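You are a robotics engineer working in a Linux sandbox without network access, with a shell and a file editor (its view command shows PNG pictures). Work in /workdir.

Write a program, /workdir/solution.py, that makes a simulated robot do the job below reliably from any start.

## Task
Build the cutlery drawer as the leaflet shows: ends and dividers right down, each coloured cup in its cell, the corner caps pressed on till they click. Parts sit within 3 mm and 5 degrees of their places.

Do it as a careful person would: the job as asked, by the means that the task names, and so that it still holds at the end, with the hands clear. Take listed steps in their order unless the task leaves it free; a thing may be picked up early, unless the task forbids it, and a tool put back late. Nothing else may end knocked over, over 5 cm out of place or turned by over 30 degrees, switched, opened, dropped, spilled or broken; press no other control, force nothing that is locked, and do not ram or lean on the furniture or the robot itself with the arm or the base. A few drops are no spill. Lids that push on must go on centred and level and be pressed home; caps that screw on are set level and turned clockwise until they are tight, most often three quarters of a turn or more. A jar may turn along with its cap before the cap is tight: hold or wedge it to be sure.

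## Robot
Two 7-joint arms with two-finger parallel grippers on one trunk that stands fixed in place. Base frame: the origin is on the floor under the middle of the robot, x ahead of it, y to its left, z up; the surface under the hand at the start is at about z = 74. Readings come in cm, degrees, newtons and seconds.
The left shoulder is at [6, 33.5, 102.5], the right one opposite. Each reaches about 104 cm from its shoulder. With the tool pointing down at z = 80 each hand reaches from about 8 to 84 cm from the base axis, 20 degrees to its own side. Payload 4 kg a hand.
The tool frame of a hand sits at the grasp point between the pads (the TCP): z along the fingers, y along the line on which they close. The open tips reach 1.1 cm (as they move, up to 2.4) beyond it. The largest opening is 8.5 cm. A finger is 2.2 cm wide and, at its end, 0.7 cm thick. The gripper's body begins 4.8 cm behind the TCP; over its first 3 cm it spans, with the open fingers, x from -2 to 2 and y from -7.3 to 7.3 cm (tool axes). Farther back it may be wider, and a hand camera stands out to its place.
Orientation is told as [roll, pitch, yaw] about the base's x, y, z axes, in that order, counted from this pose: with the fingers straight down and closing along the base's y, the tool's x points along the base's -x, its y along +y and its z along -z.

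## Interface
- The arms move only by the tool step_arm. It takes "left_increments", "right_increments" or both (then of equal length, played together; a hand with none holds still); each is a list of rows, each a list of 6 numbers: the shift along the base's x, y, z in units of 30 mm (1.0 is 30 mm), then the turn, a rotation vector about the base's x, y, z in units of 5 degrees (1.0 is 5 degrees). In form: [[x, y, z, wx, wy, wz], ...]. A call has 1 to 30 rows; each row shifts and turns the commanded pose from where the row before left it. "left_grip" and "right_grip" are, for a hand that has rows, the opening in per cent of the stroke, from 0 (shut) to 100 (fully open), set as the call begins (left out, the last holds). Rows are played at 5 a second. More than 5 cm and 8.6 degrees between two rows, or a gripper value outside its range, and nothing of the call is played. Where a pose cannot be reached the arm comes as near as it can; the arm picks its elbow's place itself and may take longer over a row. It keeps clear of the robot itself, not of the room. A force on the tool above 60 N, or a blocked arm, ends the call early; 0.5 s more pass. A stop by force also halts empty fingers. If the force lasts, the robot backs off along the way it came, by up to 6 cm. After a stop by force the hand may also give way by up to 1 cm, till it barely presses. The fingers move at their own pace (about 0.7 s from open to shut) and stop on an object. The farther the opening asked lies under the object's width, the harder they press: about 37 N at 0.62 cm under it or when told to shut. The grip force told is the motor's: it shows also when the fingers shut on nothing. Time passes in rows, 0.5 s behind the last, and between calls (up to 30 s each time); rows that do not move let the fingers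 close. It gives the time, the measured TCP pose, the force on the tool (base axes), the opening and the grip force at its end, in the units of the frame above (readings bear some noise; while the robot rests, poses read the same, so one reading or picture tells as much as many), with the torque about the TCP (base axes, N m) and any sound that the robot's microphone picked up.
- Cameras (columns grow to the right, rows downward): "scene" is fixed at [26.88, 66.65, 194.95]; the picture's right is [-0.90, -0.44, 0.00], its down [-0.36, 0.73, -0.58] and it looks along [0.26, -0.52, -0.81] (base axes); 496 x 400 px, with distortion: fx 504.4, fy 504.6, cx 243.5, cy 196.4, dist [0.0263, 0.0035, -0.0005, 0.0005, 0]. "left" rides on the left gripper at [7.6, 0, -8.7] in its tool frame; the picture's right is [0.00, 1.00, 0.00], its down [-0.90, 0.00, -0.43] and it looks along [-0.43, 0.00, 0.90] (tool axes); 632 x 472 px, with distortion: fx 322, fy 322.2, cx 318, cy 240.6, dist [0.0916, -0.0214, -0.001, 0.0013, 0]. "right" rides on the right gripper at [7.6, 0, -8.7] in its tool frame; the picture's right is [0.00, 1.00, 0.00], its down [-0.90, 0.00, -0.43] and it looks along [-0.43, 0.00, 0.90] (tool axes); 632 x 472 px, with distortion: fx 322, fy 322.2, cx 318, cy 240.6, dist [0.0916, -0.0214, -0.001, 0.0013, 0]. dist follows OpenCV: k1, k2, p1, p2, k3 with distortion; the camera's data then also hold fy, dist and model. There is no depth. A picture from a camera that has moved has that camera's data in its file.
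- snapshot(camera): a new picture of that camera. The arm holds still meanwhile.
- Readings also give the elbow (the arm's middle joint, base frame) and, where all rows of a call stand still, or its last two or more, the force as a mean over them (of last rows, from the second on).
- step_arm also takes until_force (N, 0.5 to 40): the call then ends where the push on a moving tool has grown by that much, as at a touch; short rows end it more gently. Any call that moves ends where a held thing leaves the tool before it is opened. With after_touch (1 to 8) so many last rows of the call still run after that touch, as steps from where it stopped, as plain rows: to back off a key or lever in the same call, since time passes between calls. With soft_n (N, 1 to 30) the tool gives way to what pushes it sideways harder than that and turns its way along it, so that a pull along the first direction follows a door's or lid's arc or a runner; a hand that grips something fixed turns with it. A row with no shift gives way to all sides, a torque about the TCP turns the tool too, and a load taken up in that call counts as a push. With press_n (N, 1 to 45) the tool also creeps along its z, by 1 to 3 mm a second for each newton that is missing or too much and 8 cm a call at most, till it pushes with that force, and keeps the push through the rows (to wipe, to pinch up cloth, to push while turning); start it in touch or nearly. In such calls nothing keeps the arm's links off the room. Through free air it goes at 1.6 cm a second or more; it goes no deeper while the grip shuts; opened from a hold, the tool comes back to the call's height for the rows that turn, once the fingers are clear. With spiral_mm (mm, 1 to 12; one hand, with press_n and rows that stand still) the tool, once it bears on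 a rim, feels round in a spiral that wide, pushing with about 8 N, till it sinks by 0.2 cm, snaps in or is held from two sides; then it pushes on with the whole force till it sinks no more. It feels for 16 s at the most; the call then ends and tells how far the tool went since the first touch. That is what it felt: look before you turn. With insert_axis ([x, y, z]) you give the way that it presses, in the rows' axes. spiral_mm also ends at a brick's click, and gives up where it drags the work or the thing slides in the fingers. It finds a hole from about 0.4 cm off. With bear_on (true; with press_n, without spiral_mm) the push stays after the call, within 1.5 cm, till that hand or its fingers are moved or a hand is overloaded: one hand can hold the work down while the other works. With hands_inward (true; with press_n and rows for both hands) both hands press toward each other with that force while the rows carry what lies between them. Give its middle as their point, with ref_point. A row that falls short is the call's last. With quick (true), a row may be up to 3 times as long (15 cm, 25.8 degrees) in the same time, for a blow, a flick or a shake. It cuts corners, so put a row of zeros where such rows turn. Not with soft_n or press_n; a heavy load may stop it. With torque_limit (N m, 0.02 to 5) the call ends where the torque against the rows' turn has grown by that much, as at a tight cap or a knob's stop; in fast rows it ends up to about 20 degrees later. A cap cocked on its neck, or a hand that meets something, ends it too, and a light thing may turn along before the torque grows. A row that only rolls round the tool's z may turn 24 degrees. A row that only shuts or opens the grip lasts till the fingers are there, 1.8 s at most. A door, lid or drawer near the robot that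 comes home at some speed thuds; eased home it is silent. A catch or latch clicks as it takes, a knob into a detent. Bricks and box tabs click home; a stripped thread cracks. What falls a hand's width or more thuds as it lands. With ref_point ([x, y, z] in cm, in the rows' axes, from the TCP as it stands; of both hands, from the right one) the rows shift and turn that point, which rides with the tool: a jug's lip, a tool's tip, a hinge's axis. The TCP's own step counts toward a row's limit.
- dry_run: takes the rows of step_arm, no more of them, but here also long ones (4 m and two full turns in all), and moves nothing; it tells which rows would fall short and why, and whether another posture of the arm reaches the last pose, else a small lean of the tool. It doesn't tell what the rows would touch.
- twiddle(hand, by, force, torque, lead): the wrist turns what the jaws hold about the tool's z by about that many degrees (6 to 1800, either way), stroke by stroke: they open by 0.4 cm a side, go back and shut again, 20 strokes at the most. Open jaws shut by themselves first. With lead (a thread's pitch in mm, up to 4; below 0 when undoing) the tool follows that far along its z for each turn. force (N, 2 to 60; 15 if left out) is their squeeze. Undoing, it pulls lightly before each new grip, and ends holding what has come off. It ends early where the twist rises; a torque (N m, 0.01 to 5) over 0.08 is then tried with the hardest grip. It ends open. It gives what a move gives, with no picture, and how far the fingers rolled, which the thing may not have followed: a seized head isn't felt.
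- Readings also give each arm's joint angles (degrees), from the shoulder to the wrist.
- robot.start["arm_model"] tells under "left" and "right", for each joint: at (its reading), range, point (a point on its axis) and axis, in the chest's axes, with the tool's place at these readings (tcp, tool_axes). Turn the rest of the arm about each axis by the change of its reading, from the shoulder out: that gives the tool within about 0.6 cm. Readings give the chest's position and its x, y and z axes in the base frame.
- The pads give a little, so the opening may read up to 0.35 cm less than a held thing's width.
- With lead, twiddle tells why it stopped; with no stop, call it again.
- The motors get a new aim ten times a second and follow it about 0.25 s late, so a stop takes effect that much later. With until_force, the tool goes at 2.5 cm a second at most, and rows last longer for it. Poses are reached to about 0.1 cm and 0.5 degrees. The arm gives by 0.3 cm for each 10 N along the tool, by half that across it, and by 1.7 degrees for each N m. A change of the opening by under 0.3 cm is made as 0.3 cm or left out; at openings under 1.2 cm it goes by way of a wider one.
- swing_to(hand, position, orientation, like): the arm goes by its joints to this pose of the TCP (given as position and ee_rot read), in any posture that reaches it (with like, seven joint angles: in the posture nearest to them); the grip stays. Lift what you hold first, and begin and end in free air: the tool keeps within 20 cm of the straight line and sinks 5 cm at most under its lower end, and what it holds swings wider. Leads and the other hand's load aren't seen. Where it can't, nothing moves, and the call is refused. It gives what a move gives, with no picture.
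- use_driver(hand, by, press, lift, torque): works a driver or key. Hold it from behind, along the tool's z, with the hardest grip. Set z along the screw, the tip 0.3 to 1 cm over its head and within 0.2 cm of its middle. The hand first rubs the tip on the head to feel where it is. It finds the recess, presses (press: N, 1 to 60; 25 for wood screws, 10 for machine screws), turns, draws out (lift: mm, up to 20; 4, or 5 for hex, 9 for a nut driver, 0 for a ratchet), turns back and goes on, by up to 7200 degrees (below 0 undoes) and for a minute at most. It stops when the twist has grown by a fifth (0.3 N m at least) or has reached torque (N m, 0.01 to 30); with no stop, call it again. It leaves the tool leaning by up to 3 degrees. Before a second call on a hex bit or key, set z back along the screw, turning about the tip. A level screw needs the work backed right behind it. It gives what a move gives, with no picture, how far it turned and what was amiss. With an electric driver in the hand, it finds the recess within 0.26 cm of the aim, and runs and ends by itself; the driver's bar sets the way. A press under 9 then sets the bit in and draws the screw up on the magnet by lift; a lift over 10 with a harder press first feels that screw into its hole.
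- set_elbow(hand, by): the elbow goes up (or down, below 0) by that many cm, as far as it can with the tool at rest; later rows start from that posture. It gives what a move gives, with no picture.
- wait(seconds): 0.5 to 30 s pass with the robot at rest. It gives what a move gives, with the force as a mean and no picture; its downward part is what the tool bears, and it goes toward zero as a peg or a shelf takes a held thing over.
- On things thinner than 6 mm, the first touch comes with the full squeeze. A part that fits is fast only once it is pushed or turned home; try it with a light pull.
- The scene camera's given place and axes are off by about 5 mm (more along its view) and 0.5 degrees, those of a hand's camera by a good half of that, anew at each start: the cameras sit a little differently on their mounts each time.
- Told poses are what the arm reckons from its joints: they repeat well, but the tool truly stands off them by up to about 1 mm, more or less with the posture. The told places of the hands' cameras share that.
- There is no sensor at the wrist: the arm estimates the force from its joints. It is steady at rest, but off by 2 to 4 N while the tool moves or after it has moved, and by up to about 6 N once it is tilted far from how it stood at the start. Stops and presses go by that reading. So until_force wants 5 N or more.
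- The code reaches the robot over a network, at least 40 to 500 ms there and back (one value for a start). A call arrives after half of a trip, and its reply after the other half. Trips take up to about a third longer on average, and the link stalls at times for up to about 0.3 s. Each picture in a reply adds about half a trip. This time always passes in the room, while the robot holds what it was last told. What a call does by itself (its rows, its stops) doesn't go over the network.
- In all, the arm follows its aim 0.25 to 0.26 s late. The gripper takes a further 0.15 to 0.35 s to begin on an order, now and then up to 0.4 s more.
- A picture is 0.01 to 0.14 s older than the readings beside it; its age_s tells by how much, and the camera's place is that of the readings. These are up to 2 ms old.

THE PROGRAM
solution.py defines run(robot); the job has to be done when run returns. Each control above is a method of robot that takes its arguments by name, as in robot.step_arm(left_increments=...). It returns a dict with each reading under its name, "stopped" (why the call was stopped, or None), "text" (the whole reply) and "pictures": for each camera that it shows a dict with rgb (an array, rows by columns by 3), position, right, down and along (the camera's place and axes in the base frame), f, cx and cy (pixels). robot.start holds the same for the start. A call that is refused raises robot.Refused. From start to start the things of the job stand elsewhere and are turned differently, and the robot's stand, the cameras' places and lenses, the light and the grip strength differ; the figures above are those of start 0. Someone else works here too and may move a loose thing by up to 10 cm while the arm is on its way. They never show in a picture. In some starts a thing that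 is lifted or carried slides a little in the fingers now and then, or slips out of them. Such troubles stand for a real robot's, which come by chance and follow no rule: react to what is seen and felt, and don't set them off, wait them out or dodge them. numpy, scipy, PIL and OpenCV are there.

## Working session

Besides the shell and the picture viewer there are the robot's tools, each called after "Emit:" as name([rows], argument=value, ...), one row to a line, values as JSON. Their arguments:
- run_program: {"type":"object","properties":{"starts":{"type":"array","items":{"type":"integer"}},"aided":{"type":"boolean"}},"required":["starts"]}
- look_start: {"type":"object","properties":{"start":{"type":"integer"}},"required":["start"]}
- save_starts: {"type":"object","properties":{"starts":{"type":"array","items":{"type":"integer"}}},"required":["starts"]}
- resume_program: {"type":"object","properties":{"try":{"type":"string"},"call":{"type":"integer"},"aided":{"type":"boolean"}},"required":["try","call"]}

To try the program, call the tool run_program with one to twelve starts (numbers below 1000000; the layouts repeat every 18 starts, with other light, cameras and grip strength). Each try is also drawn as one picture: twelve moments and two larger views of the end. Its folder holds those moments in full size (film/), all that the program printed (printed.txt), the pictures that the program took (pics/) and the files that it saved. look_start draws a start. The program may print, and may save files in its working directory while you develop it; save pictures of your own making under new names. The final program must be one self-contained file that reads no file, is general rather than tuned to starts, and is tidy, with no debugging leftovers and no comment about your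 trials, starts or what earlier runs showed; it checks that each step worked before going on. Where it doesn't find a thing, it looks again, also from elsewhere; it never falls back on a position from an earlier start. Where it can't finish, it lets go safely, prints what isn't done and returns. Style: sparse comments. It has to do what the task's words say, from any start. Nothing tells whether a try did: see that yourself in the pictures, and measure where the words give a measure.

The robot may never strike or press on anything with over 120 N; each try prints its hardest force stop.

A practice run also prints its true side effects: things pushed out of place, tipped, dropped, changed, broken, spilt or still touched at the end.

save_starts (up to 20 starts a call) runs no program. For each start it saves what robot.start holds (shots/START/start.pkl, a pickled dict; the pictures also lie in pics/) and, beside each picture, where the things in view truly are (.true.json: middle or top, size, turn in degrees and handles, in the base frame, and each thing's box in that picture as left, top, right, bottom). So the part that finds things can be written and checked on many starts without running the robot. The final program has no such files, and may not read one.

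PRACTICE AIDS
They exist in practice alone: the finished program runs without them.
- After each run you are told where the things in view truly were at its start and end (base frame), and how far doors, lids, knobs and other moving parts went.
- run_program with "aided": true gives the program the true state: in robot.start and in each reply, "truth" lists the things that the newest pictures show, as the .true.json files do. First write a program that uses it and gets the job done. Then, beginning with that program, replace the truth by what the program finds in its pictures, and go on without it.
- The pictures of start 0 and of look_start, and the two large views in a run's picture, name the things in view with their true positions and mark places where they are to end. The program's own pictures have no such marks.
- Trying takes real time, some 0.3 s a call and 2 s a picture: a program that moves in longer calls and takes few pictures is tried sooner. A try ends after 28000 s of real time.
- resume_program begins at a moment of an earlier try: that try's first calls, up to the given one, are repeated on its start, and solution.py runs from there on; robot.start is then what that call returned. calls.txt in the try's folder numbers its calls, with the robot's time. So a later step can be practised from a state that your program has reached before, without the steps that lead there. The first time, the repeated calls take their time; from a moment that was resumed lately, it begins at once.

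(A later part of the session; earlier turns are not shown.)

```bash
cd /workdir/dev; cat src/e_arms.py src/f_plan.py
```

```text
# ---------------------------------------------------------------- the arms

SHOULDER = {"left": np.array([6.0, 33.5, 102.5]), "right": np.array([6.0, -33.5, 102.5])}
SIDE = {"left": 1, "right": -1}
UPPER_ARM, FOREARM, WRIST, STRETCH, OPEN = 42.08, 31.43, 30.95, 72.6, 8.5
PARKING = np.array([30, 58, 106])
HAND_BALLS = np.array([(0, 3, -1, 3), (0, -3, -1, 3), (0, 3, -6, 4), (0, -3, -6, 4), (0, 0, -11, 5.5), (7.5, 0, -10, 4),
                       (-5, 0, -10, 3.5), (0, 0, -18, 5.5), (6, 0, -16, 4.5), (0, 0, -25, 5.5), (0, 0, -31, 6.5)])


class Trouble(Exception):
    pass


def tool_pose(p, twist=0.0, swing=(0, 0, 0)):
    return pose(p, rot(swing) @ rot(Z * twist) @ DOWN)


def twist_and_swing(T):
    axis = np.array([T[1, 2], -T[0, 2], 0.0])
    swing = axis / max(norm(axis), 1e-9) * np.degrees(np.arccos(np.clip(-T[2, 2], -1, 1)))
    return yaw_of(rot(-swing) @ T[:3, :3] @ DOWN), swing


def viewing(target, heading, elevation, distance, roll=0.0):
    """The tool pose whose camera has the target just clear of the fingers."""
    R = rot(Z * heading) @ rot(Y * (elevation - 64.5)) @ DOWN @ MOUNT[:3, :3] @ rot(Z * roll)
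    return pose(np.asarray(target) + distance * (0.17 * R[:, 1] - R[:, 2]), R) @ inv(MOUNT)


def raised(T, height):
    return shift(z=height) @ T


def posture(hand, T):
    """With the elbow up: the shoulder-wrist distance, the wrist's bend, its roll from the stop, and the elbow."""
    span = T[:3, 3] - WRIST * T[:3, 2] - SHOULDER[hand]
    length = norm(span)
    along = min(UPPER_ARM - 0.1, (UPPER_ARM ** 2 - FOREARM ** 2 + length ** 2) / (2 * length))
    up = Z - span * span[2] / length ** 2
    elbow = span * along / length + up / norm(up) * np.sqrt(UPPER_ARM ** 2 - along ** 2)
    back = (elbow - span) @ T[:3, :3] / norm(elbow - span)
    return length, np.degrees(np.arccos(-back[2])), np.degrees(np.arctan2(back[1], back[0])) % 360, SHOULDER[hand] + elbow


def strain(hand, T):
    """How awkward a pose is for an arm; infinite where it is out of reach."""
    length, bend, roll, _ = posture(hand, T)
    spare = 180 - abs(roll - 180)
    if not 26 < length < STRETCH or not 10 < bend < 112 or spare < 16:
        return np.inf
    return (max(0, length - 68) / 3) ** 2 + (max(0, 35 - bend) / 12) ** 2 + (max(0, 70 - spare) / 35) ** 2


def within_reach(hand, T):
    span = T[:3, 3] - WRIST * T[:3, 2] - SHOULDER[hand]
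    excess = norm(span[:2]) - np.sqrt(max(STRETCH ** 2 - span[2] ** 2, 0))
    return shift(*(-span[:2] / norm(span[:2]) * max(excess, 0))) @ T


def balls(hand, T, elbow=None):
    """An arm as spheres: x, y, z and radius."""
    elbow = posture(hand, T)[3] if elbow is None else elbow
    links = np.r_[np.linspace(T[:3, 3] - WRIST * T[:3, 2], elbow, 5)[1:], np.linspace(elbow, SHOULDER[hand], 5)[1:]]
    return np.r_[np.c_[apply(T, HAND_BALLS[:, :3]), HAND_BALLS[:, 3]], np.c_[links, np.full(len(links), 6.0)]]


def ball_gap(A, B):
    return (np.linalg.norm(A[:, None, :3] - B[:, :3], axis=2) - A[:, 3:] - B[:, 3]).min()


def clearance(points, things, most=3.0):
    """The least distance of the points from the things, if under `most`."""
    for thing in things:
        shape, corners = thing.shape, apply(thing.T, thing.shape.corners)
        near = points[points[:, 2] < corners[:, 2].max() + most]
        near = apply(inv(thing.T), near[((near > corners.min(0) - most) & (near < corners.max(0) + most)).all(1)])
        near = near[((near > shape.lo - most) & (near < shape.hi + most)).all(1)]
        if len(near):
            most = min(most, shape.distance(near).min())
        if most <= 0:
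            break
    return most


def between(A, B, step, angle=8.0):
    change = gap(A, B)
    count = int(max(norm(change[:3]) / step, norm(change[3:]) / angle)) + 1
    return [moved(A, change * (i + 1) / count) for i in range(count)]


def rows_of(poses):
    return [(gap(A, B) / (3, 3, 3, 5, 5, 5)).tolist() for A, B in zip(poses, poses[1:])]


class Arm:
    """One arm, its camera and what it holds. Every move starts from the measured pose."""

    def __init__(self, robot, hand, things):
        self.robot, self.hand, self.things = robot, hand, things
        self.camera, self.mate, self.load, self.hold, self.heard = Camera(), None, None, None, ""
        self.read(robot.start)

    def read(self, reply):
        hand = self.hand
        turned = Rotation.from_euler("xyz", reply[hand + "_ee_rot"], degrees=True).as_matrix()
        self.put(pose(reply[hand + "_position"], turned @ DOWN))
        self.width, self.force = reply[hand + "_width"], np.array(reply[hand + "_contact_force"])
        self.roll = 180 - SIDE[hand] * reply[hand + "_joint angles"][6]
        self.elbow = np.array(reply[hand + "_elbow"])
        self.heard += str(reply.get("heard", ""))
        self.clock = reply["clock"]  # dbg

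    def put(self, T):
        self.T = T
        if self.load:
            self.load.T = T @ inv(self.hold)

    def play(self, poses, width=None, **options):
        """Runs through the poses; tells whether something stopped the arm."""
        rows = rows_of([self.T] + poses)
        if width is not None:
            options[self.hand + "_grip"] = float(np.clip(width / OPEN * 100, 0, 100))
        held = self.width
        for first in range(0, len(rows), 30):
            reply = self.robot.step_arm(**{self.hand + "_increments": rows[first:first + 30]}, **options)
            self.read(reply)
            self.mate.read(reply)
            if reply["stopped"] or "heard" in reply: dbg("   ", self.hand, reply["clock"], str(reply["stopped"]).replace("the force on the tool changed by as much as was asked; the commanded pose now lies on the row's line, as far along as the tool got", "force")[:170], reply.get("heard", ""), self.force, self.width)  # dbg
            if self.load and width is None and self.width < held - 0.35:
                lost, self.load = self.load, None
                lost.lost = True
                raise Trouble(f"the {lost.name} slipped out")
            if reply["stopped"]:
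                return True
            if norm(gap(self.T, poses[min(first + 30, len(rows)) - 1])[:3]) > 3:
                dbg("    short", [l for l in reply["text"].split("\n") if "row" in l], reply[self.hand + "_joint angles"])  # dbg
                return True
        return False

    def line(self, goal, step=2.0, rest=1, **options):
        return self.play(between(self.T, goal, step) + [goal] * rest, **options)

    def grip(self, width):
        self.play([self.T] * 2, width)

    def look(self):
        picture = self.robot.snapshot(camera=self.hand)["pictures"][self.hand]
        view = self.last_view = View(picture, self.camera, self.width)
        view.blockers = [(hand_shape(round(self.mate.width, 1)), self.mate.T, 0.3)]
        self.put(view.tool)
        dump(self)  # dbg
        return view

    def imagine(self, T):
        view = copy.copy(self.last_view)
        view.tool, view.error, view.width = T, np.zeros(6), OPEN
        view.blockers = [(hand_shape(round(self.mate.width, 1)), self.mate.T, 0.3)]
        return view

    def obstacles(self):
        return [t for t in self.things if t is not self.load and not t.lost]

    def apart(self, poses):
        """How near the arm and its load come to the other arm."""
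        mate = balls(self.mate.hand, self.mate.T, self.mate.elbow)
        load = apply(inv(self.hold), self.load.shape.skin[::20]) if self.load else np.zeros((1, 3))
        return min(ball_gap(np.r_[balls(self.hand, T), np.c_[apply(T, load), np.zeros(len(load))]], mate) for T in poses)

    def room(self, poses, width):
        """How near the hand and its load come to the things and the table."""
        local = hand_shape(round(width, 1)).skin
        if self.load:
            local = np.r_[local, apply(inv(self.hold), self.load.shape.skin[::3])]
        points = np.vstack([apply(T, local) for T in poses])
        return min(clearance(points, self.obstacles()), points[:, 2].min() - TABLE)

    def can_follow(self, poses):
        some = poses[::-1][::len(poses) // 30 + 1][::-1]
        try:
            return "short" not in self.robot.dry_run(**{self.hand + "_increments": rows_of([self.T] + some)})["text"]
        except self.robot.Refused:
            return False

    def route(self, goal, width):
        """Up, across and down, as low as is safe, with the wrist turning the way its stop allows."""
        (twist, swing), (last_twist, last_swing) = twist_and_swing(self.T), twist_and_swing(goal)
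        spin = last_twist - twist
        spin += 360 * round((posture(self.hand, goal)[2] - self.roll - spin) / 360)
        start, end = self.T[:3, 3], goal[:3, 3]
        near_ends = min(self.room([self.T], width), self.room([goal], width), 1.2) - 0.3
        near_mate = min(self.apart([self.T]) - 0.3, 3)
        for lift, inward, upright in ((0, 0, 0), (3, 0, 0), (3, 0, 1), (7, 0, 0), (3, 10, 0), (7, 8, 1), (12, 0, 0), (8, 10, 0),
                                      (12, 0, 1), (18, 0, 0), (14, 12, 1), (8, 22, 0), (8, 22, 1), (24, 8, 0), (20, 20, 1)):
            ends = np.array([start, end])
            ends[:, 2] = np.maximum(ends[:, 2], min(start[2], end[2]) + lift) if lift < 4 else max(start[2], end[2]) + lift - 3
            turning = abs(spin) + (norm(swing) + norm(last_swing) if upright else norm(last_swing - swing))
            count = int(max((norm(ends[1] - ends[0]) + 2 * inward) / 4, turning / 8)) + 1
            across = [tool_pose(ends[0] + (ends[1] - ends[0]) * s - X * inward * np.sin(np.pi * s), twist + spin * s,
                                (swing + (last_swing - swing) * s) * (1 - upright * np.sin(np.pi * s)))
                      for s in np.linspace(0, 1, count + 1)]
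            across = [within_reach(self.hand, T) for T in across]
            up, down = between(self.T, across[0], 3), between(across[-1], goal, 3)
            if (self.apart(up + across + down) > near_mate and self.room(up + down, width) > near_ends
                    and self.room(across[1:-1] or across, width) > min(2.0, near_ends + 2 * lift)):
                smooth = [T for A, B in zip(across, across[1:]) for T in between(A, B, 4.8, 8.5)]
                path = up + up[-1:] * (lift > 0) + smooth + [across[-1]] * (lift > 0) + down
                if self.can_follow(path):
                    return path
                dbg("    cannot follow", self.hand, lift, inward, upright)  # dbg
        return None

    def follow(self, path, width=None):
        """Goes along a route; tells whether the hand got there."""
        stopped = self.play(path, width)
        if stopped and not self.load:
            self.line(self.T @ shift(z=-2))
        miss = gap(self.T, path[-1])
        if norm(miss[:3]) > 1.0 or norm(miss[3:]) > 3: dbg("    travel miss", self.hand, miss, self.roll, posture(self.hand, path[-1])[:3])  # dbg
        return not stopped and norm(miss[:3]) < 1.0 and norm(miss[3:]) < 3

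    def travel(self, goal, width=None):
        for _ in range(3):
            path = self.route(goal, max(self.width, width or 0))
            if path and self.follow(path + [goal], width):
                return
            if not path and not self.mate.load and not self.mate.parked():
                self.mate.park()
            elif not path and not self.parked() and not self.load:
                self.park()
            elif not path:
                break
        raise Trouble(f"the {self.hand} hand has no free way")

    def parked(self):
        return norm(self.T[:3, 3] - PARKING * (1, SIDE[self.hand], 1)) < 2

    def park(self):
        for _ in range(3):
            if not self.parked():
                goal = tool_pose(PARKING * (1, SIDE[self.hand], 1), 45 * SIDE[self.hand] + np.clip(self.roll, 70, 290))
                back = between(self.T, self.T @ shift(z=-6), 3)
                path = self.route(goal, self.width) or self.apart(back) > 1 and back
                if path:
                    self.follow(path)
# ---------------------------------------------------------------- planning

Grip = collections.namedtuple("Grip", "top width depths opening twists alongs leans")
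Move = collections.namedtuple("Move", "cost arm hold start goal")
GRIPS = {"back": Grip((0, 0, 6.7), 1.2, (3.4,), 3.6, (90, -90), (0,), 45),
         "front": Grip((-2.3, 0, 9.2), 1.6, (2.25,), 3.6, (90, -90), (0,), 45),
         "cross": Grip((0, 0, 5.5), 0.6, (3.4,), 2.2, (0,), (0,), 45),
         "long": Grip((0, 0, 5.5), 0.6, (3.4,), 2.2, (0, 180), (0, 2, -3, -6), 36),
         "cup": Grip((0, 0, 6.6), 5.6, (1.8,), 7.8, (0,), (0,), 45),
         "cap": Grip((0, 0, 1.3), 2.1, (1.1, 0.75), 4.6, (0,), (0,), 36)}
CAP_ROLLS = (0, 9, -9, 18, -18, 27, -27)
LET_GO = 0.9


def alike(thing, T):
    """The poses in which a thing looks the same."""
    count = {"cross": 2, "cup": 4, "cap": 36}.get(thing.kind, 1)
    return [T @ turn(z=360 * i / count) for i in range(count)]


def holds(thing):
    """Tool poses in the thing's axes, leaning about the line on which the fingers close, with a cost for each."""
    grip = GRIPS[thing.kind]
    for twist, along, depth, lean in itertools.product(grip.twists, grip.alongs, grip.depths, range(-grip.leans, grip.leans + 1, 9)):
        slope = np.radians(lean)
        tip = shift(along - 0.5 * depth * np.tan(slope), 0, 1.1 * abs(np.sin(slope)) - depth)
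        hold = pose(grip.top) @ turn(z=twist) @ tip @ pose(R=rot(Y * lean) @ DOWN) @ shift(z=-tip_reach(grip.width))
        yield (lean / 25) ** 2 + 0.4 * abs(along) + grip.depths[0] - depth, hold


def release_poses(thing, seat):
    """Where the fingers may let a thing go for it to end on its seat, with a cost for each."""
    if thing.kind == "cup":
        return [(0, raised(T, GRIPS["cup"].depths[0] + 0.4)) for T in alike(thing, seat)]
    if thing.kind == "cap":
        return [((roll / 9) ** 2, raised(T, 0.1 + 0.017 * abs(roll)) @ turn(x=roll)) for T in alike(thing, seat) for roll in CAP_ROLLS]
    return [(0, T) for T in alike(thing, seat)]


def effort(arm, tool):
    low = strain(arm.hand, tool)
    return low if low == np.inf else (low + strain(arm.hand, raised(tool, 8))) / 2


def fits_in(tool, widths, obstacles, margin=0.1):
    """Whether the hand has room there and on its way down, at these openings."""
    return all(clearance(apply(raised(tool, lift), hand_shape(round(width, 1)).skin), obstacles, 0.8) >= margin + lift / 12
               for width, lift in widths)


def easiest(arm, hold, places, widths, obstacles):
    """The cheapest of the places at which the arm can hold a thing that way."""
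    for cost, T in sorted(((cost + effort(arm, T @ hold), T) for cost, T in places), key=lambda p: p[0]):
        if cost < np.inf and fits_in(T @ hold, widths, obstacles):
            return cost, T
    return np.inf, None


def half_moves(arms, thing, places, picking):
    """For each arm and hold, the easiest of the places to take the thing from, or to let it go at."""
    grip = GRIPS[thing.kind]
    wide = grip.opening if picking else grip.width + LET_GO
    widths = ((wide, 0.25 * (not picking)), (grip.width, 0), (wide, 3))
    obstacles = [t for t in arms[0].things if t is not thing and not t.lost]
    return [(arm, hold, cost, *easiest(arm, hold, places, widths, obstacles)) for arm in arms for cost, hold in holds(thing)]


def plan(arms, thing, goals):
    """The best single move of a thing to one of the goals."""
    takes = half_moves(arms, thing, [(0, T) for T in alike(thing, thing.T)], True)
    puts = half_moves(arms, thing, goals, False)
    return min((Move(cost + take + put, arm, hold, start, goal)
                for (arm, hold, cost, take, start), (*_, put, goal) in zip(takes, puts)), key=lambda m: m.cost)


def plan_relay(arms, thing, goals, spots):
    """The best move to a free spot of the table from which a fresh grip gets the thing to a goal."""
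    grip = GRIPS[thing.kind]
    obstacles = [t for t in arms[0].things if t is not thing and not t.lost]
    takes = [m for m in half_moves(arms, thing, [(0, T) for T in alike(thing, thing.T)], True) if m[3] < np.inf]
    puts = [m for m in half_moves(arms, thing, goals, False) if m[3] < np.inf]
    options = []
    for spot, yaw in itertools.product(spots, range(0, {"cup": 90, "cap": 1}.get(thing.kind, 360), 15)):
        T = standing(*spot, yaw)
        room = clearance(apply(T, thing.shape.skin[::5]), obstacles, 3.0)
        if room > 1.2 and takes and puts:
            legs = [min(((cost + far + effort(arm, A @ hold), arm, hold, end, A) for arm, hold, cost, far, end in leg
                         for A in alike(thing, T)[::1 + 3 * (thing.kind == "cap")]), key=lambda m: m[0]) for leg in (takes, puts)]
            options.append((legs[0][0] + legs[1][0] + 3 - room, legs))
    for cost, legs in sorted(options, key=lambda o: o[0]):
        if cost < np.inf and all(fits_in(A @ hold, ((grip.opening, 0), (grip.opening, 3)), obstacles, 0.4) for _, _, hold, _, A in legs):
            return Move(cost, *legs[0][1:])
    return Move(np.inf, None, None, None, None)


def plan_down(arm, spots):
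    """A free place on the table for what the arm holds."""
    thing, obstacles = arm.load, arm.obstacles()
    places = [standing(*spot, yaw_of(thing.T) + yaw) for spot in spots for yaw in range(0, 360, 30)]
    places = [(norm(gap(thing.T, T)) / 40, T) for T in places if clearance(apply(T, thing.shape.skin[::5]), obstacles, 2.0) > 1.5]
    return easiest(arm, arm.hold, places, ((GRIPS[thing.kind].opening, 0), (GRIPS[thing.kind].opening, 3)), obstacles)[1]
```

```bash
cd /workdir/dev; cat src/g_job.py dbghead.py
```

```text
# ---------------------------------------------------------------- the job

AREA = ((18, 102), (-74, 66))
# target, heading, elevation and distance of the left hand's views; the right hand's are their mirror images
SURVEY = (((64, 12, 78), 15, 58, 44), ((54, 36, 76), 75, 66, 42), ((62, 30, 76), 180, 88, 43),
          ((42, 6, 75), -90, 80, 36), ((60, 12, 78), -90, 60, 44))
PARTS = [("front", "front")] + [(paint + " cup", paint) for paint in CUPS] + [("long divider", "long")] * 2 \
    + [("cross divider", "cross")] * 2 + [("back", "back")] + [("corner cap", "cap")] * 4
IN_HAND = (0.3, 0.3, 0.3, 2.0, 2.0, 2.0)
Step = collections.namedtuple("Step", "name paint seat")


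def steps_of(cups):
    return ([Step("the back", "back", shift(END_AT, 0, FLOOR) @ HALF_TURN), Step("the front", "front", shift(-END_AT, 0, FLOOR))]
            + [Step("a cross divider", "cross", shift(x, 0, FLOOR) @ turn(z=90)) for x in CROSS_AT[::-1]]
            + [Step("a long divider", "long", shift(0, y, FLOOR)) for y in (LONG_AT, -LONG_AT)]
            + [Step(f"the {paint} cup", paint, shift(15.1, y, FLOOR)) for paint, y in zip(cups, (6.4, 0, -6.4))]
            + [Step("a corner cap", "cap", shift(x, y, RIM)) for x in (PIN_X, -PIN_X) for y in (PIN_Y, -PIN_Y)])


def feet(thing):
    """The corners of the foot that goes into the seat."""
    if thing.kind == "cap":
        return np.zeros((1, 3))
    if thing.kind == "front":
        return np.array([(0, -9.65, 0), (0, 9.65, 0)])
    return thing.shape.corners[::2]


def offset_from(thing, T):
    """How far the foot is above that pose, at most and at least, and how far beside it."""
    miss = apply(thing.T, feet(thing)) - apply(T, feet(thing))
    return miss[:, 2].max(), miss[:, 2].min(), np.linalg.norm(miss[:, :2], axis=1).max()


class Builder:
    def __init__(self, robot):
        self.things = []
        self.arms = [Arm(robot, hand, self.things) for hand in HANDS]
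        self.arms[0].mate, self.arms[1].mate = self.arms[::-1]
        self.shell, self.steps, self.spots = None, [], []

    def scene(self):
        return [t for t in self.things if not t.lost]

    def sweep(self, nudge=(0, 0, 0), swing=0):
        """Pictures of the whole table."""
        views = []
        for arm in self.arms:
            side = SIDE[arm.hand]
            arm.mate.park()
            for target, heading, elevation, distance in SURVEY:
                with contextlib.suppress(Trouble):
                    arm.travel(viewing(np.add(target, nudge) * (1, side, 1), (heading + swing) * side, elevation, distance), OPEN)
                    views.append(arm.look())
        self.arms[1].park()
        return views

    def survey(self):
        self.shell = Thing("shell", "shell", None)
        leaflet = Thing("leaflet", "leaflet", None, (1, 1, 0.2, 3, 0.2, 3))
        parts = [Thing(name, "cup" if paint in CUPS else paint, None, paint=paint) for name, paint in PARTS]
        views, cups = [], None
        for nudge, swing in (((0, 0, 0), 0), ((-7, 6, 0), 25), ((4, -6, 0), -20)):
            views += self.sweep(nudge, swing)
            for view in views:
                if not view.camera.error.any():
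                    find_pads(view)
                    fit([view], [], reaches=(3, 2), calibrate=True)
            learn_table(views)
            if not self.things and find(views, self.shell, [shift(z=TABLE)], [], AREA):
                fit(views, [self.shell], reaches=(4, 3, 2), calibrate=True)
                find_leaflet(views, leaflet, self.shell)
                self.things += [self.shell, leaflet]
            for part in parts:
                rest = shift(z=TABLE + 0.5 * (part.kind in ("long", "cross")))
                if self.things and part not in self.things and find(views, part, [rest], self.things, AREA):
                    self.things.append(part)
            cups = self.things and read_plan(views, leaflet, self.things)
            if cups and all(part in self.things for part in parts):
                break
        if not cups:
            raise Trouble("the shell or the leaflet is not to be found")
        for kind, name in (("long", "long stand"), ("cross", "short stand")):
            dividers = [t for t in self.things if t.kind == kind]
            if dividers:
                self.things.append(Thing(name, name, None))
                find_stand(views, self.things[-1], dividers, self.things[:-1])
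        fit(views, [t for t in self.things if t.kind in DABS], self.things, (3, 2, 2), calibrate=True)
        for t in self.things: dbg("found", t.name, t.T[:3, 3], yaw_of(t.T), evidence(views, t, self.things)[1])  # dbg
        dbg("cams", cups, [a.camera.error for a in self.arms])  # dbg
        covered = Delaunay(np.vstack([apply(t.T, t.shape.corners)[:, :2] for t in self.things if t is not leaflet]))
        spots = np.array(list(itertools.product(np.arange(*AREA[0], 3.0), np.arange(*AREA[1], 3.0))))
        self.spots = spots[covered.find_simplex(spots) >= 0]
        self.things += [part for part in parts if part not in self.things]
        self.steps = steps_of(cups)

    def vantages(self, arm, points, facing=None):
        """Poses from which the arm's camera sees the points, the best first."""
        options = []
        for heading, elevation, distance in itertools.product(range(0, 360, 20), (34, 48, 64), (26, 34, 42)):
            T = viewing(points.mean(0), heading, elevation, distance)
            cost = strain(arm.hand, T) + distance / 10 + (elevation / 25 if facing is not None else -elevation / 50)
            if cost < np.inf:
                cost -= 0 if facing is None else 2.5 * abs(facing @ rot(Z * heading) @ X)
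                options.append((cost - 8 * len(arm.imagine(T).visible(points, self.scene())) / len(points), T))
        lower = balls(arm.mate.hand, raised(arm.mate.T, -9 * bool(arm.mate.load)))
        for _, T in sorted(options, key=lambda o: o[0]):
            if min(arm.apart([T]), ball_gap(balls(arm.hand, T), lower)) > 4.5 and arm.room([T], OPEN) > 2.5:
                yield T

    def watch(self, arm, points, facing=None):
        """Brings a camera to bear on the points, if it can get there."""
        for T in itertools.islice(self.vantages(arm, points, facing), 8):
            path = arm.route(T, OPEN)
            if path and arm.follow(path + [T], OPEN):
                dbg("   watch", points.mean(0) - arm.T[:3, 3])  # dbg
                return True
        return False

    def search(self, thing):
        """Looks for a lost thing round where it last was, and then all over the table."""
        views = []
        rests = [shift(z=TABLE)] + [shift(z=TABLE + 0.5)] * (thing.kind in ("long", "cross"))
        if thing.T is not None:
            centre = np.r_[thing.T[:2, 3], TABLE + 3]
            for arm in sorted(self.arms, key=lambda a: norm(SHOULDER[a.hand] - centre)):
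                arm.mate.park()
                for heading in (0, 90, -90):
                    T = viewing(centre, heading, 68, 40)
                    path = strain(arm.hand, T) < np.inf and arm.route(T, OPEN)
                    if path and arm.follow(path + [T], OPEN):
                        views.append(arm.look())
                if len(views) > 1 and find(views, thing, rests, self.known(thing), (centre[:2, None] + (-32, 32))):
                    return
        if not find(views + self.sweep(), thing, rests, self.known(thing), AREA):
            raise Trouble(f"the {thing.name} is not to be found")

    def known(self, thing):
        return [t for t in self.scene() if t is not thing and t not in thing.riders]

    def confirm(self, views, thing):
        mark = track(views, thing, self.scene())
        dbg("   seen", len(STATES) - 1, thing.name, thing.T[:3, 3], yaw_of(thing.T), mark)  # dbg
        if mark < ENOUGH.get(thing.kind, 0.5) - 0.1:
            thing.lost = True
            raise Trouble(f"the {thing.name} is not where it was")

    def pick(self, move, thing):
        arm, grip = move.arm, GRIPS[thing.kind]
        thing.T = move.start
        arm.mate.park()
        arm.travel(raised(thing.T @ move.hold, 11), OPEN)
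        self.confirm([arm.look()], thing)
        arm.play([arm.T] * 2 + between(arm.T, raised(thing.T @ move.hold, grip.depths[0] + 1.2), 1.5), grip.opening, until_force=8)
        self.confirm([arm.look()], thing)
        grasp = thing.T @ move.hold
        above = raised(grasp, grip.depths[0] + 0.8)
        arm.play(between(arm.T, above, 0.5) + between(above, grasp, 0.45) + [grasp], until_force=7)
        if norm(gap(arm.T, grasp)[:3]) > 0.4:
            raise Trouble(f"the fingers do not get round the {thing.name}")
        arm.grip(grip.width - (0.45 if thing.kind == "cup" else 0.8))
        dbg("   gripped", arm.width, gap(arm.T, grasp))  # dbg
        if not -0.5 < arm.width - grip.width < 0.3:
            arm.grip(grip.opening)
            raise Trouble(f"the grip on the {thing.name} failed")
        arm.load, arm.hold = thing, move.hold
        arm.line(raised(arm.T, 3.5), 0.8)

    def measure(self, arm, watched, with_shell=True):
        """Finds the load in the fingers, and the shell, as the holding arm reckons."""
        thing, views = arm.load, [arm.look()] + ([arm.mate.look()] if watched else [])
        views[0].sway, views[-1].sway = (0.1, 0.1), (0.1, 0.1)
        views[0].sway = (0.005, 0.005)
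        shell, scene = self.shell, self.scene()
        shell.T, shell.loose = standing(*shell.T[:2, 3], yaw_of(shell.T)), (1, 1, 0.1, 0.12, 0.12, 4)
        if with_shell:
            self.confirm(views, shell)
        across = np.abs(arm.hold[:3, 1]) * (thing.kind != "cap")
        thing.loose = np.r_[0.3 - 0.22 * across, 0.6 + 1.6 * across] if across.any() else (0.2, 0.2, 0.1, 1.5, 1.5, 0.1)
        before = thing.T
        mark = track(views, thing, scene, arm.T @ shift(z=1), (1.0, 0, 1.0, 0, 8 * (thing.kind != "cap"), 0))
        fit(views, [thing] + [shell] * with_shell, scene, (3, 2, 2))
        dbg("   in hand", mark, gap(before, thing.T), views[-1].error)  # dbg
        thing.loose = ON_TABLE
        if mark < 0.35:
            thing.T = before
            raise Trouble(f"the {thing.name} is not to be seen in the fingers")
        arm.hold = inv(thing.T) @ arm.T

    def set_in(self, arm, goal):
        """Lowers the load to a pose in the shell's axes, stage by stage under both cameras."""
        thing = arm.load
        entry = PIN_TOP - goal[2, 3] if thing.kind == "cap" else RIM - goal[2, 3]
        stages = {"cap": (-0.25,), "cup": (entry - 2, 0), "long": (entry - 0.9, 3.1, 1.6, -0.35)}.get(thing.kind, (entry - 0.9, 2.5, -0.35))

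        def aim(height):
            return raised(self.shell.T @ goal, height) @ arm.hold

        arm.travel(aim(entry + 2.2))
        points = thing.shape.corners + (thing.shape.corners - thing.shape.middle) * 0.08
        points = np.r_[apply(thing.T, points), apply(raised(self.shell.T @ goal, entry + 0.5), feet(thing) * 1.1)]
        watched = self.watch(arm.mate, points, arm.T[:3, 1])
        stopped, tolerance = False, 0.11
        for _ in range(16):
            self.measure(arm, watched)
            high, low, aside = offset_from(thing, self.shell.T @ goal)
            dbg("   at", high, low, aside, gap(thing.T, self.shell.T @ goal))  # dbg
            if high < (0.35 if thing.kind in ("cup", "cap") else 0.14) and aside < 0.35:
                return
            outside = low > entry - 0.15
            if outside and not stopped and high < entry + 1.3 and aside < tolerance and high - low < 2 * tolerance:
                height = stages[0]
            elif outside:
                height, tolerance = entry + 0.8, tolerance + 0.025
            elif stopped or high - low > 0.5:
                height = high + 0.9
            else:
                height = next(h for h in stages if h < low - 0.6 or h == stages[-1])
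            if strain(arm.hand, aim(height)) == np.inf and posture(arm.hand, aim(height))[0] > STRETCH + 0.7:
                raise Trouble(f"the place of the {thing.name} is out of reach")
            if height > high - 0.2 or height > entry:
                arm.line(aim(height), 0.8, 2)
                stopped = False
            else:
                brink = aim(max(height + 0.9, 0.4) if height + 0.9 < low else low)
                stopped = arm.play(between(arm.T, brink, 0.45) + between(brink, aim(height), 0.15) + [aim(height)], until_force=8)
        raise Trouble(f"the {thing.name} does not go in")

    def let_go(self, arm):
        thing, arm.load = arm.load, None
        arm.grip(GRIPS[thing.kind].width + LET_GO)
        arm.play(between(arm.T, raised(arm.T, 4), 0.8) + between(raised(arm.T, 4), within_reach(arm.hand, raised(arm.T, 9)), 2))

    def put_down(self, arm, T):
        thing = arm.load
        arm.travel(raised(T, 3) @ arm.hold)
        with contextlib.suppress(Trouble):
            self.measure(arm, self.watch(arm.mate, apply(thing.T, thing.shape.corners * 1.08), arm.T[:3, 1]), False)
        arm.line(raised(T, 0.8) @ arm.hold, 0.45, until_force=8)
        arm.line(raised(T, -0.25) @ arm.hold, 0.15, until_force=6)
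        self.let_go(arm)
        thing.T = T

    def inspect(self, views, thing, seat):
        """Finds a thing at its seat; tells how far above and beside it it is."""
        shell, scene = self.shell, self.scene()
        for view in views:
            view.sway = (0.07, 0.07)
        thing.T, thing.loose = shell.T @ seat, IN_HAND[:5] + (0.1 if thing.kind == "cap" else 2.0,)
        self.confirm(views, shell)
        thing.T = shell.T @ seat
        mark = track(views, thing, scene, thing.T, (0.4, 0.4, 1.2, 0, 0, 0))
        fit(views, [shell, thing], scene, (3, 2, 2))
        high, _, aside = offset_from(thing, shell.T @ seat)
        thing.loose = ON_TABLE
        dbg("   inspect", thing.name, mark, high, aside, gap(shell.T @ seat, thing.T))  # dbg
        if mark < 0.35:
            thing.lost = True
            raise Trouble(f"the {thing.name} is not in its place")
        return high, aside

    def press(self, thing, spot, force):
        """Pushes straight down on a spot of a thing with the shut fingertips."""
        options = []
        for arm, twist, lean, heading in itertools.product(self.arms, range(0, 360, 30), (0, 12, 24, 36), (-30, 0, 30)):
            R = rot(rot(Z * heading) @ Y * -lean) @ rot(Z * (twist + yaw_of(self.shell.T))) @ DOWN
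            tip = np.r_[np.clip(-R[2, :2] / 0.15, -1, 1) * (0.75, 0.6), tip_reach(0)]
            hold = pose(R=R) @ shift(*-tip)
            options.append((effort(arm, pose(apply(thing.T, spot)) @ hold) + (lean / 15) ** 2 + 0.3 * arm.parked(), arm, hold))
        others = [t for t in self.scene() if t is not thing]
        for cost, arm, hold in sorted(options, key=lambda o: o[0]):
            if cost < np.inf and fits_in(pose(apply(thing.T, spot)) @ hold, ((0, 0), (0, 3)), others, 0.2):
                break
        else:
            raise Trouble(f"the {thing.name} cannot be pressed")
        arm.travel(pose(apply(thing.T, spot) + Z * 7) @ hold, 4.5)
        within = inv(self.shell.T) @ thing.T
        self.confirm([arm.look()], self.shell)
        thing.T = self.shell.T @ within
        touch = pose(apply(thing.T, spot)) @ hold
        arm.play([arm.T] * 3 + between(arm.T, raised(touch, 0.9), 1.0) + [raised(touch, 0.9)], 0)
        arm.heard = ""
        for limit in force:
            arm.play(between(arm.T, raised(touch, 0.5), 0.3) + between(raised(touch, 0.5), raised(touch, -2.2), 0.11), until_force=limit)
            dbg("   pressed", limit, gap(touch, arm.T)[:3], arm.force)  # dbg
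            arm.line(raised(arm.T, 1.8), 0.6)
            if arm.heard:
                break
        arm.line(within_reach(arm.hand, raised(touch, 8)), width=OPEN / 2)
        return arm

    def fetch(self, step):
        """Takes up a part for this step, by way of a fresh grip on the table if one grip cannot do."""
        for _ in range(3):
            loose = [t for t in self.things if t.paint == step.paint and t not in self.shell.riders]
            if all(t.lost for t in loose):
                self.search(loose[0])
            goals = release_poses(loose[0], self.shell.T @ step.seat)
            move, thing = min(((plan(self.arms, t, goals), t) for t in loose if not t.lost), key=lambda m: m[0].cost)
            relay = plan_relay(self.arms, thing, goals, self.spots) if move.cost > 6 else move
            dbg(" plan", step.name, move.cost, relay.cost, relay.arm and relay.arm.hand)  # dbg
            if relay.cost + 3 < move.cost:
                self.pick(relay, thing)
                self.put_down(relay.arm, relay.goal)
            elif move.cost < np.inf:
                goal = inv(self.shell.T) @ move.goal
                self.pick(move, thing)
                return move.arm, goal
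            else:
                break
        raise Trouble(f"there is no way to bring {step.name} to its place")

    def install(self, step):
        if self.shell.lost:
            self.search(self.shell)
        arm, goal = self.fetch(step)
        thing = arm.load
        seat = min(alike(thing, step.seat), key=lambda T: norm(gap(T, goal)[3:]))
        arm.heard = ""
        self.set_in(arm, goal)
        self.let_go(arm)
        clicked = "snap" in arm.heard
        high, aside = self.inspect([a.look() for a in self.arms if not a.parked()], thing, seat)
        arm.mate.park()
        if thing.kind == "cap" and not clicked:
            thing.T = self.shell.T @ raised(seat, 0.1)
            clicked = "snap" in self.press(thing, (0, 0, 1.3), (28, 40)).heard
            dbg("   clicked", clicked)  # dbg
        thing.seat = inv(self.shell.T) @ thing.T
        self.shell.riders.append(thing)

    def recover(self):
        """Frees the hands."""
        for arm in self.arms:
            if arm.load:
                arm.mate.park()
                arm.line(within_reach(arm.hand, raised(arm.T, max(0, TABLE + 10 - arm.load.T[2, 3]))), 1.0, until_force=15)
                move = plan_down(arm, self.spots)
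                self.put_down(arm, move)
        for arm in self.arms:
            arm.park()

    def build(self):
        self.survey()
        for step in self.steps:
            for _ in range(4):
                checkpoint(self, step)  # dbg
                try:
                    self.install(step)
                    break
                except Trouble as trouble:
                    print(f"{step.name}: {trouble}")
                    self.recover()
            else:
                return
        for arm in self.arms:
            arm.park()


def run(robot):
    Builder(robot).build()
import pickle, time
np.set_printoptions(precision=2, suppress=True, linewidth=200)
def dbg(*a): print(*[round(float(x), 2) if isinstance(x, (float, np.floating)) else x for x in a])
DEBUG = False
STATES = []
MARKS = []
def freeze(things):
    sh = [t for t in things if t.kind == 'shell']
    return [dict(name=t.name, kind=t.kind, paint=t.paint, T=t.T, lost=t.lost, seat=t.seat, rider=bool(sh) and t in sh[0].riders) for t in things]
def dump(arm):
    STATES.append(dict(hand=arm.hand, things=freeze(arm.things), error=arm.camera.error, tone=arm.camera.table_tone, width=arm.width, mate=(arm.mate.T, arm.mate.width),
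                       load=arm.things.index(arm.load) if arm.load else None, hold=arm.hold))
    pickle.dump((STATES, MARKS), open('state.pkl', 'wb'))
def checkpoint(b, step):
    MARKS.append(dict(step=[s is step for s in b.steps].index(True), things=freeze(b.things), cams=[(a.camera.error, a.camera.table_tone) for a in b.arms], spots=b.spots, clock=b.arms[0].clock))
    pickle.dump((STATES, MARKS), open('state.pkl', 'wb'))
    print('==', len(MARKS) - 1, step.name, 'clock', b.arms[0].clock, 'cpu', round(time.process_time()))
```

```bash
cd /workdir; ls runs | tail -20; ls runs/023_start7; cat runs/023_start7/printed.txt | tail -n 90
```

```text
019_start24
019_start25
019_start26
019_start27
020_start28
020_start29
020_start30
020_start31
020_start32
020_start33
020_start34
020_start35
021_start8
022_start8
023_start2
023_start3
023_start4
023_start5
023_start7
023_start8
calls.txt
film
film.png
pics
printed.txt
solution.py
state.pkl
   seen 196 corner cap [ 28.07 -18.95  74.01] 46.3 0.83
   gripped 2.08 [ 0.    0.02 -0.02  0.07  0.07 -0.3 ]
   watch [ -2.48  13.83 -20.21]
   seen 198 shell [57.1  -0.94 74.03] -102.88 0.73
   in hand 0.66 [ 0.06  0.02 -0.07 -0.07  0.27  0.  ] [-0.03 -0.07 -0.01 -0.09 -0.03  0.02]
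   at 2.7 2.7 0.18 [ 0.02 -0.18 -2.7  -0.02 -0.5   0.09]
   seen 200 shell [57.09 -0.93 74.  ] -102.85 0.84
   in hand 0.6 [-0.05 -0.01  0.11 -0.08 -0.33 -0.  ] [-0.01 -0.06 -0.01 -0.1   0.    0.05]
   at 1.56 1.56 0.04 [-0.01  0.04 -1.56 -0.05  0.37  0.09]
    left 941.8 stopped in row 10 (left hand): force  [1.6 0.8 1. ] 2.08
   seen 202 shell [57.11 -0.94 73.99] -102.88 0.82
   in hand 0.61 [-0.   -0.   -0.    0.09 -0.19 -0.  ] [-0.02 -0.08 -0.04 -0.09 -0.02  0.01]
   at 0.14 0.14 0.06 [-0.06  0.01 -0.14  0.05  0.06  0.06]
   seen 204 shell [57.09 -0.88 74.02] -102.89 0.77
   inspect corner cap 0.89 0.13 0.12 [ 0.12  0.    0.13 -0.6   0.23 -0.  ]
   seen 205 shell [57.06 -0.93 74.03] -102.86 0.0
a corner cap: the shell is not where it was
== 14 a corner cap clock 958.6 cpu 166
 plan a corner cap 0.0 0.0 left
   seen 209 corner cap [ 43.1  -16.76  81.57] 16.89 0.89
   seen 210 corner cap [ 43.1  -16.77  81.58] 17.08 0.73
   gripped 2.08 [-0.   -0.08  0.02  0.14  0.29  0.08]
   watch [ -2.43  13.74 -20.22]
   seen 212 shell [57.11 -0.93 74.03] -102.89 0.79
   in hand 0.75 [ 0.03 -0.01 -0.03  0.23  0.21 -0.  ] [-0.02 -0.06 -0.   -0.08 -0.03  0.02]
   at 2.77 2.77 0.06 [ 0.04  0.04 -2.77 -0.15 -0.46  0.17]
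   seen 214 shell [57.09 -0.93 74.  ] -102.88 0.8
   in hand 0.83 [-0.36 -0.11  0.52  0.16 -0.1  -0.  ] [-0.02 -0.07 -0.04 -0.08 -0.01  0.02]
   at 1.96 1.96 0.36 [ 0.34  0.12 -1.96 -0.22 -0.28 -0.31]
   seen 216 shell [57.13 -0.93 73.99] -102.88 0.8
   in hand 0.87 [-0.    0.06 -0.04  0.51 -0.77  0.  ] [ 0.   -0.08 -0.04 -0.07 -0.01  0.02]
   at 1.31 1.31 0.03 [ 0.02 -0.02 -1.31 -0.4   1.09  0.2 ]
    left 1029.1 stopped in row 8 (left hand): force  [-3.4  0.7 -0.7] 2.08
   seen 218 shell [57.07 -0.91 74.03] -102.86 0.92
   in hand 0.81 [ 0.02  0.01 -0.02  0.57 -0.45 -0.  ] [-0.02 -0.05 -0.01 -0.08 -0.01  0.05]
   at 0.74 0.74 0.08 [ 0.08  0.01 -0.74 -0.56  0.21 -0.04]
   seen 220 shell [57.11 -0.91 74.01] -102.89 0.89
   in hand 0.87 [ 0.22  0.04 -0.25 -0.2  -0.3  -0.  ] [ 0.   -0.06 -0.02 -0.07 -0.    0.02]
   at 1.15 1.15 0.36 [-0.34 -0.11 -1.15  0.19  0.75 -0.08]
   seen 222 shell [57.11 -0.91 74.  ] -102.86 0.85
   in hand 0.87 [ 0.02  0.   -0.02 -0.24 -0.42 -0.  ] [-0.01 -0.06 -0.03 -0.08 -0.02  0.03]
   at 1.43 1.43 0.02 [ 0.02  0.02 -1.43  0.22  0.04 -0.05]
   seen 224 shell [57.1  -0.92 74.03] -102.89 0.86
   in hand 0.85 [ 0.03 -0.   -0.04  0.32 -0.74 -0.  ] [-0.01 -0.05 -0.01 -0.08 -0.01  0.02]
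   at 0.08 0.08 0.14 [-0.13  0.05 -0.08 -0.3   0.94 -0.07]
   seen 226 shell [57.1  -0.87 74.03] -102.89 0.74
   inspect corner cap 0.81 0.13 0.17 [ 0.16 -0.04  0.13 -0.6   0.34 -0.  ]
   seen 227 shell [57.08 -0.91 74.03] -102.88 0.0
a corner cap: the shell is not where it was
== 15 a corner cap clock 1054.7 cpu 186
 plan a corner cap 0.0 0.0 left
   seen 231 corner cap [ 43.11 -16.81  81.58] 17.27 0.75
   seen 232 corner cap [ 43.14 -16.82  81.58] 16.77 0.76
   gripped 2.08 [ 0.04 -0.06 -0.07 -0.11 -0.3  -0.43]
   watch [ -2.49  13.72 -20.3 ]
   seen 234 shell [57.11 -0.92 73.99] -102.9 0.75
   in hand 0.53 [ 0.02 -0.01 -0.04  0.01  0.32 -0.  ] [-0.04 -0.08 -0.02 -0.08 -0.05  0.  ]
   at 2.75 2.75 0.03 [ 0.03 -0.   -2.75  0.13 -0.13  0.01]
   seen 236 shell [57.11 -0.92 73.99] -102.87 0.72
   in hand 0.59 [-0.04  0.    0.09 -0.04 -0.19 -0.  ] [-0.01 -0.09 -0.04 -0.08 -0.02  0.02]
   at 1.52 1.52 0.09 [ 0.09 -0.   -1.52  0.16  0.11  0.03]
   seen 238 shell [57.1 -0.9 74. ] -102.88 0.78
   in hand 0.59 [-0.01  0.    0.    0.09 -0.16  0.  ] [-0.01 -0.05 -0.03 -0.08 -0.    0.01]
   at 0.12 0.12 0.11 [-0.09  0.06 -0.12  0.09  0.35 -0.  ]
   seen 240 shell [57.1  -0.86 74.01] -102.89 0.78
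   inspect corner cap 0.83 0.12 0.15 [ 0.14 -0.04  0.12 -0.31  0.37 -0.  ]
   seen 241 shell [57.07 -0.92 74.03] -102.88 0.0
a corner cap: the shell is not where it was
== 16 a corner cap clock 1140.2 cpu 201
 plan a corner cap 0.0 0.0 left
   seen 245 corner cap [ 43.1  -16.81  81.56] 17.31 0.8
   seen 246 corner cap [ 43.15 -16.8   81.57] 17.09 0.67
   gripped 2.08 [ 0.07 -0.02  0.04  0.09  0.07 -0.11]
   watch [ -2.52  13.75 -20.2 ]
   seen 248 shell [57.1  -0.91 74.02] -102.9 0.75
   in hand 0.74 [ 0.06  0.    0.01  0.4  -0.1  -0.  ] [-0.05 -0.09 -0.02 -0.06 -0.03  0.01]
   at 2.87 2.87 0.02 [-0.01  0.01 -2.87 -0.31 -0.43  0.03]
   seen 250 shell [57.12 -0.93 73.99] -102.87 0.75
   in hand 0.62 [-0.08  0.    0.16 -0.2  -0.26 -0.  ] [-0.01 -0.1  -0.03 -0.09 -0.02  0.02]
   at 1.54 1.54 0.14 [ 0.13  0.03 -1.54 -0.22  0.41  0.08]
   seen 252 shell [57.09 -0.91 74.01] -102.86 0.79
   in hand 0.84 [-0.07 -0.02  0.1  -0.02 -0.38  0.  ] [-0.02 -0.08 -0.   -0.1  -0.    0.05]
   at 1.47 1.47 0.07 [ 0.07 -0.01 -1.47  0.43  0.48  0.07]
   seen 254 shell [57.09 -0.93 74.01] -102.9 0.78
   in hand 0.75 [ 0.04  0.01 -0.06  0.05 -0.27 -0.  ] [-0.03 -0.09 -0.01 -0.1  -0.01  0.01]
   at 0.16 0.16 0.13 [-0.11  0.06 -0.16 -0.03  0.37 -0.33]
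   seen 256 shell [57.12 -0.87 74.01] -102.89 0.75
   inspect corner cap 0.85 0.12 0.18 [ 0.18  0.    0.12 -0.36  0.47 -0.  ]
   seen 257 shell [57.06 -0.94 74.05] -102.87 0.0
a corner cap: the shell is not where it was
```

```bash
cd /workdir/dev; cat off.py dbg.py mont.py t12.py; ls ../runs/023_start7/pics | head -20; ls ../runs/023_start7/pics | wc -l; cat ../runs/023_start7/pics/$(ls ../runs/023_start7/pics | grep json | head -1)
```

```text
# offline helpers: exec the sources, load survey data with truth
import os
os.environ['OMP_NUM_THREADS']='1'; os.environ['OPENBLAS_NUM_THREADS']='1'
import glob
exec(''.join(open(f).read() for f in ['src/a_base.py','dbghead.py']+sorted(glob.glob('src/[b-z]_*.py'))))
exec(open('dbg.py').read())
cv2.setNumThreads(1)
KIND={'drawer shell':'shell','drawer back':'back','cutlery drawer front':'front','cross divider':'cross','long divider':'long','drawer cup':'cup','corner cap':'cap','long stand':'long stand','short stand':'short stand'}
SURVEYS=sorted(glob.glob('../runs/01[89]_*')+glob.glob('../runs/020_*'),key=lambda d:int(d.split('start')[1])%18)
def truth(layout):
    th={}
    for f in sorted(glob.glob(f'../shots/{layout}/pics/*.true.json')):
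        for t in json.load(open(f))['things']: th[(t['name'],tuple(t['centre']))]=t
    out=[]
    for a in th.values():
        k=KIND[a['name']]; T=standing(a['centre'][0],a['centre'][1],a['yaw'],a['foot_top_z'][0])
        if k=='front': T=T@shift(2.9)
        out.append(Thing(k,k,T))
    return out
def survey_views(d,first=1):
    cams={h:Camera() for h in HANDS}; vs=[]
    for f in sorted(glob.glob(d+'/pics/*.png')):
        h=f.split('_')[-1][:-4]
        if h=='scene' or int(os.path.basename(f)[:3])<first: continue
        vs.append(View(loadpic(f),cams[h],8.5)); vs[-1].file=f
        if not cams[h].error.any(): find_pads(vs[-1]); fit(vs[-1:],[],reaches=(3,2),calibrate=True)
    return vs[:8] if first else vs[:10]
import glob,pickle,os,json,sys,time
from PIL import Image
from geo import loadpic
np.set_printoptions(precision=3,suppress=True,linewidth=170)
def overlay(v,things,scene=None,scale=1.5,pads=False):
    im=cv2.resize(v.picture['rgb'],None,fx=scale,fy=scale,interpolation=cv2.INTER_CUBIC)
    for t in list(things)+[Thing('p','pads',moved(v.tool,v.error))]*pads:
        P,D,W=outline(v,t,t.T,scene or things)
        if len(P)<1: continue
        G,r,g,s=edge_terms(v,P,D,2); u=v.project(P)[0]
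        for a,rr,gg,w in zip(u,r,g,W):
            if w<0.25: continue
            col=(0,0,255) if gg<12 else (0,255,0) if abs(rr)<0.7 else (255,0,0)
            cv2.circle(im,tuple(np.round(((a+.5)*scale-.5)*8).astype(int)),7,col,-1,cv2.LINE_AA,3)
    return np.ascontiguousarray(im[::-1,::-1])
def sheet(ims,cols,out='../pics/z.png'):
    ims=list(ims)
    while len(ims)%cols: ims.append(np.zeros_like(ims[0]))
    Image.fromarray(np.vstack([np.hstack(ims[i:i+cols]) for i in range(0,len(ims),cols)])).save(out)
import sys,glob,os,numpy as np,cv2
from PIL import Image
def mont(files,out,cols=3,rot=True,scale=1.0,crop=None):
    ims=[]
    for f in files:
        im=Image.open(f).convert('RGB')
        if crop: im=im.crop(crop)
        if rot and 'scene' not in f: im=im.rotate(180)
        if not crop: im=im.resize((int(632*scale),int(472*scale)),Image.LANCZOS)
        else: im=im.resize((int(im.width*scale),int(im.height*scale)),Image.LANCZOS)
        a=np.array(im); cv2.putText(a,os.path.basename(f)[:-4],(5,a.shape[0]-8),0,0.6,(255,0,0),2); ims.append(a)
    while len(ims)%cols: ims.append(np.zeros_like(ims[0]))
    Image.fromarray(np.vstack([np.hstack(ims[i:i+cols]) for i in range(0,len(ims),cols)])).save(out)
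if __name__=='__main__':
    mont(sys.argv[3:],sys.argv[1],int(sys.argv[2]))
exec(open('off.py').read())
from scipy.spatial import Delaunay
class FA:
    def __init__(s,h,things): s.hand=h; s.things=things
SEATS=[('back',shift(END_AT,0,FLOOR)@HALF_TURN),('front',shift(-END_AT,0,FLOOR))]+[('cross',shift(x,0,FLOOR)@turn(z=90)) for x in CROSS_AT[::-1]]+[('long',shift(0,y,FLOOR)) for y in (3.2,-3.2)]+[(c,shift(15.1,y,FLOOR)) for c,y in zip(CUPS,(6.4,0,-6.4))]+[('cap',shift(x,y,RIM)) for x in (PIN_X,-PIN_X) for y in (PIN_Y,-PIN_Y)]
def desc(m,t):
    if m.cost==np.inf: return 'INF'
    return f"{m.arm.hand[0]}{m.cost:.1f}"+(f"l{tilt_of(m.hold@turn(x=180)):.0f}" if tilt_of(m.hold@turn(x=180))>20 else '')+(f"r{tilt_of(m.goal):.0f}" if tilt_of(m.goal)>3 else '')
for L in eval(sys.argv[1]):
    t0=time.time(); known,lf,errs=pickle.load(open(f'/tmp/found{L}.pkl','rb'))
    W=[t for t in known if t.kind!='cap']+[w for w in truth(L) if w.kind=='cap']
    for w in W: w.lost=False
    arms=[FA(h,W) for h in HANDS]; shell=W[0]; left=list(W); out=[]
    hull=Delaunay(np.vstack([apply(w.T,w.shape.corners)[:,:2] for w in W if w.kind!='leaflet']))
    spots=np.stack(np.meshgrid(np.arange(30,95,3.),np.arange(-60,60,3.)),-1).reshape(-1,2); spots=spots[hull.find_simplex(spots)>=0]
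    for paint,seat in SEATS:
        c=[t for t in left if t.paint==paint]
        if not c: out.append(paint+' none'); continue
        ms=[(plan(arms,t,release_poses(t,shell.T@seat)),t) for t in c]; m,t=min(ms,key=lambda x:x[0].cost); s=paint[:3]+' '+desc(m,t)
        if m.cost>9:
            r=plan_relay(arms,t,release_poses(t,shell.T@seat),spots); s+='>RELAY '+desc(r,t)
            if r.cost<np.inf: s+=str(np.round(r.goal[:2,3]))
        out.append(s); t.T=shell.T@seat; left.remove(t)
    print(L,np.round(shell.T[:2,3]),round(yaw_of(shell.T)),' '.join(out),round(time.time()-t0),flush=True)
000_left.json
000_left.png
000_right.json
000_right.png
000_scene.json
000_scene.png
006_left.json
006_left.png
009_left.json
009_left.png
013_left.json
013_left.png
016_left.json
016_left.png
020_left.json
020_left.png
026_right.json
026_right.png
029_right.json
029_right.png
522
{"position": [34.99, 17.15, 118.63], "right": [0.0011, 1.0, 0.0017], "down": [0.9028, -0.0017, 0.4299], "along": [0.4299, 0.001, -0.9028], "f": 322.0, "cx": 318.0, "cy": 240.6, "fy": 322.2, "dist": [0.0916, -0.0214, -0.001, 0.0013, 0], "model": "radial", "age_s": 0.037}
```

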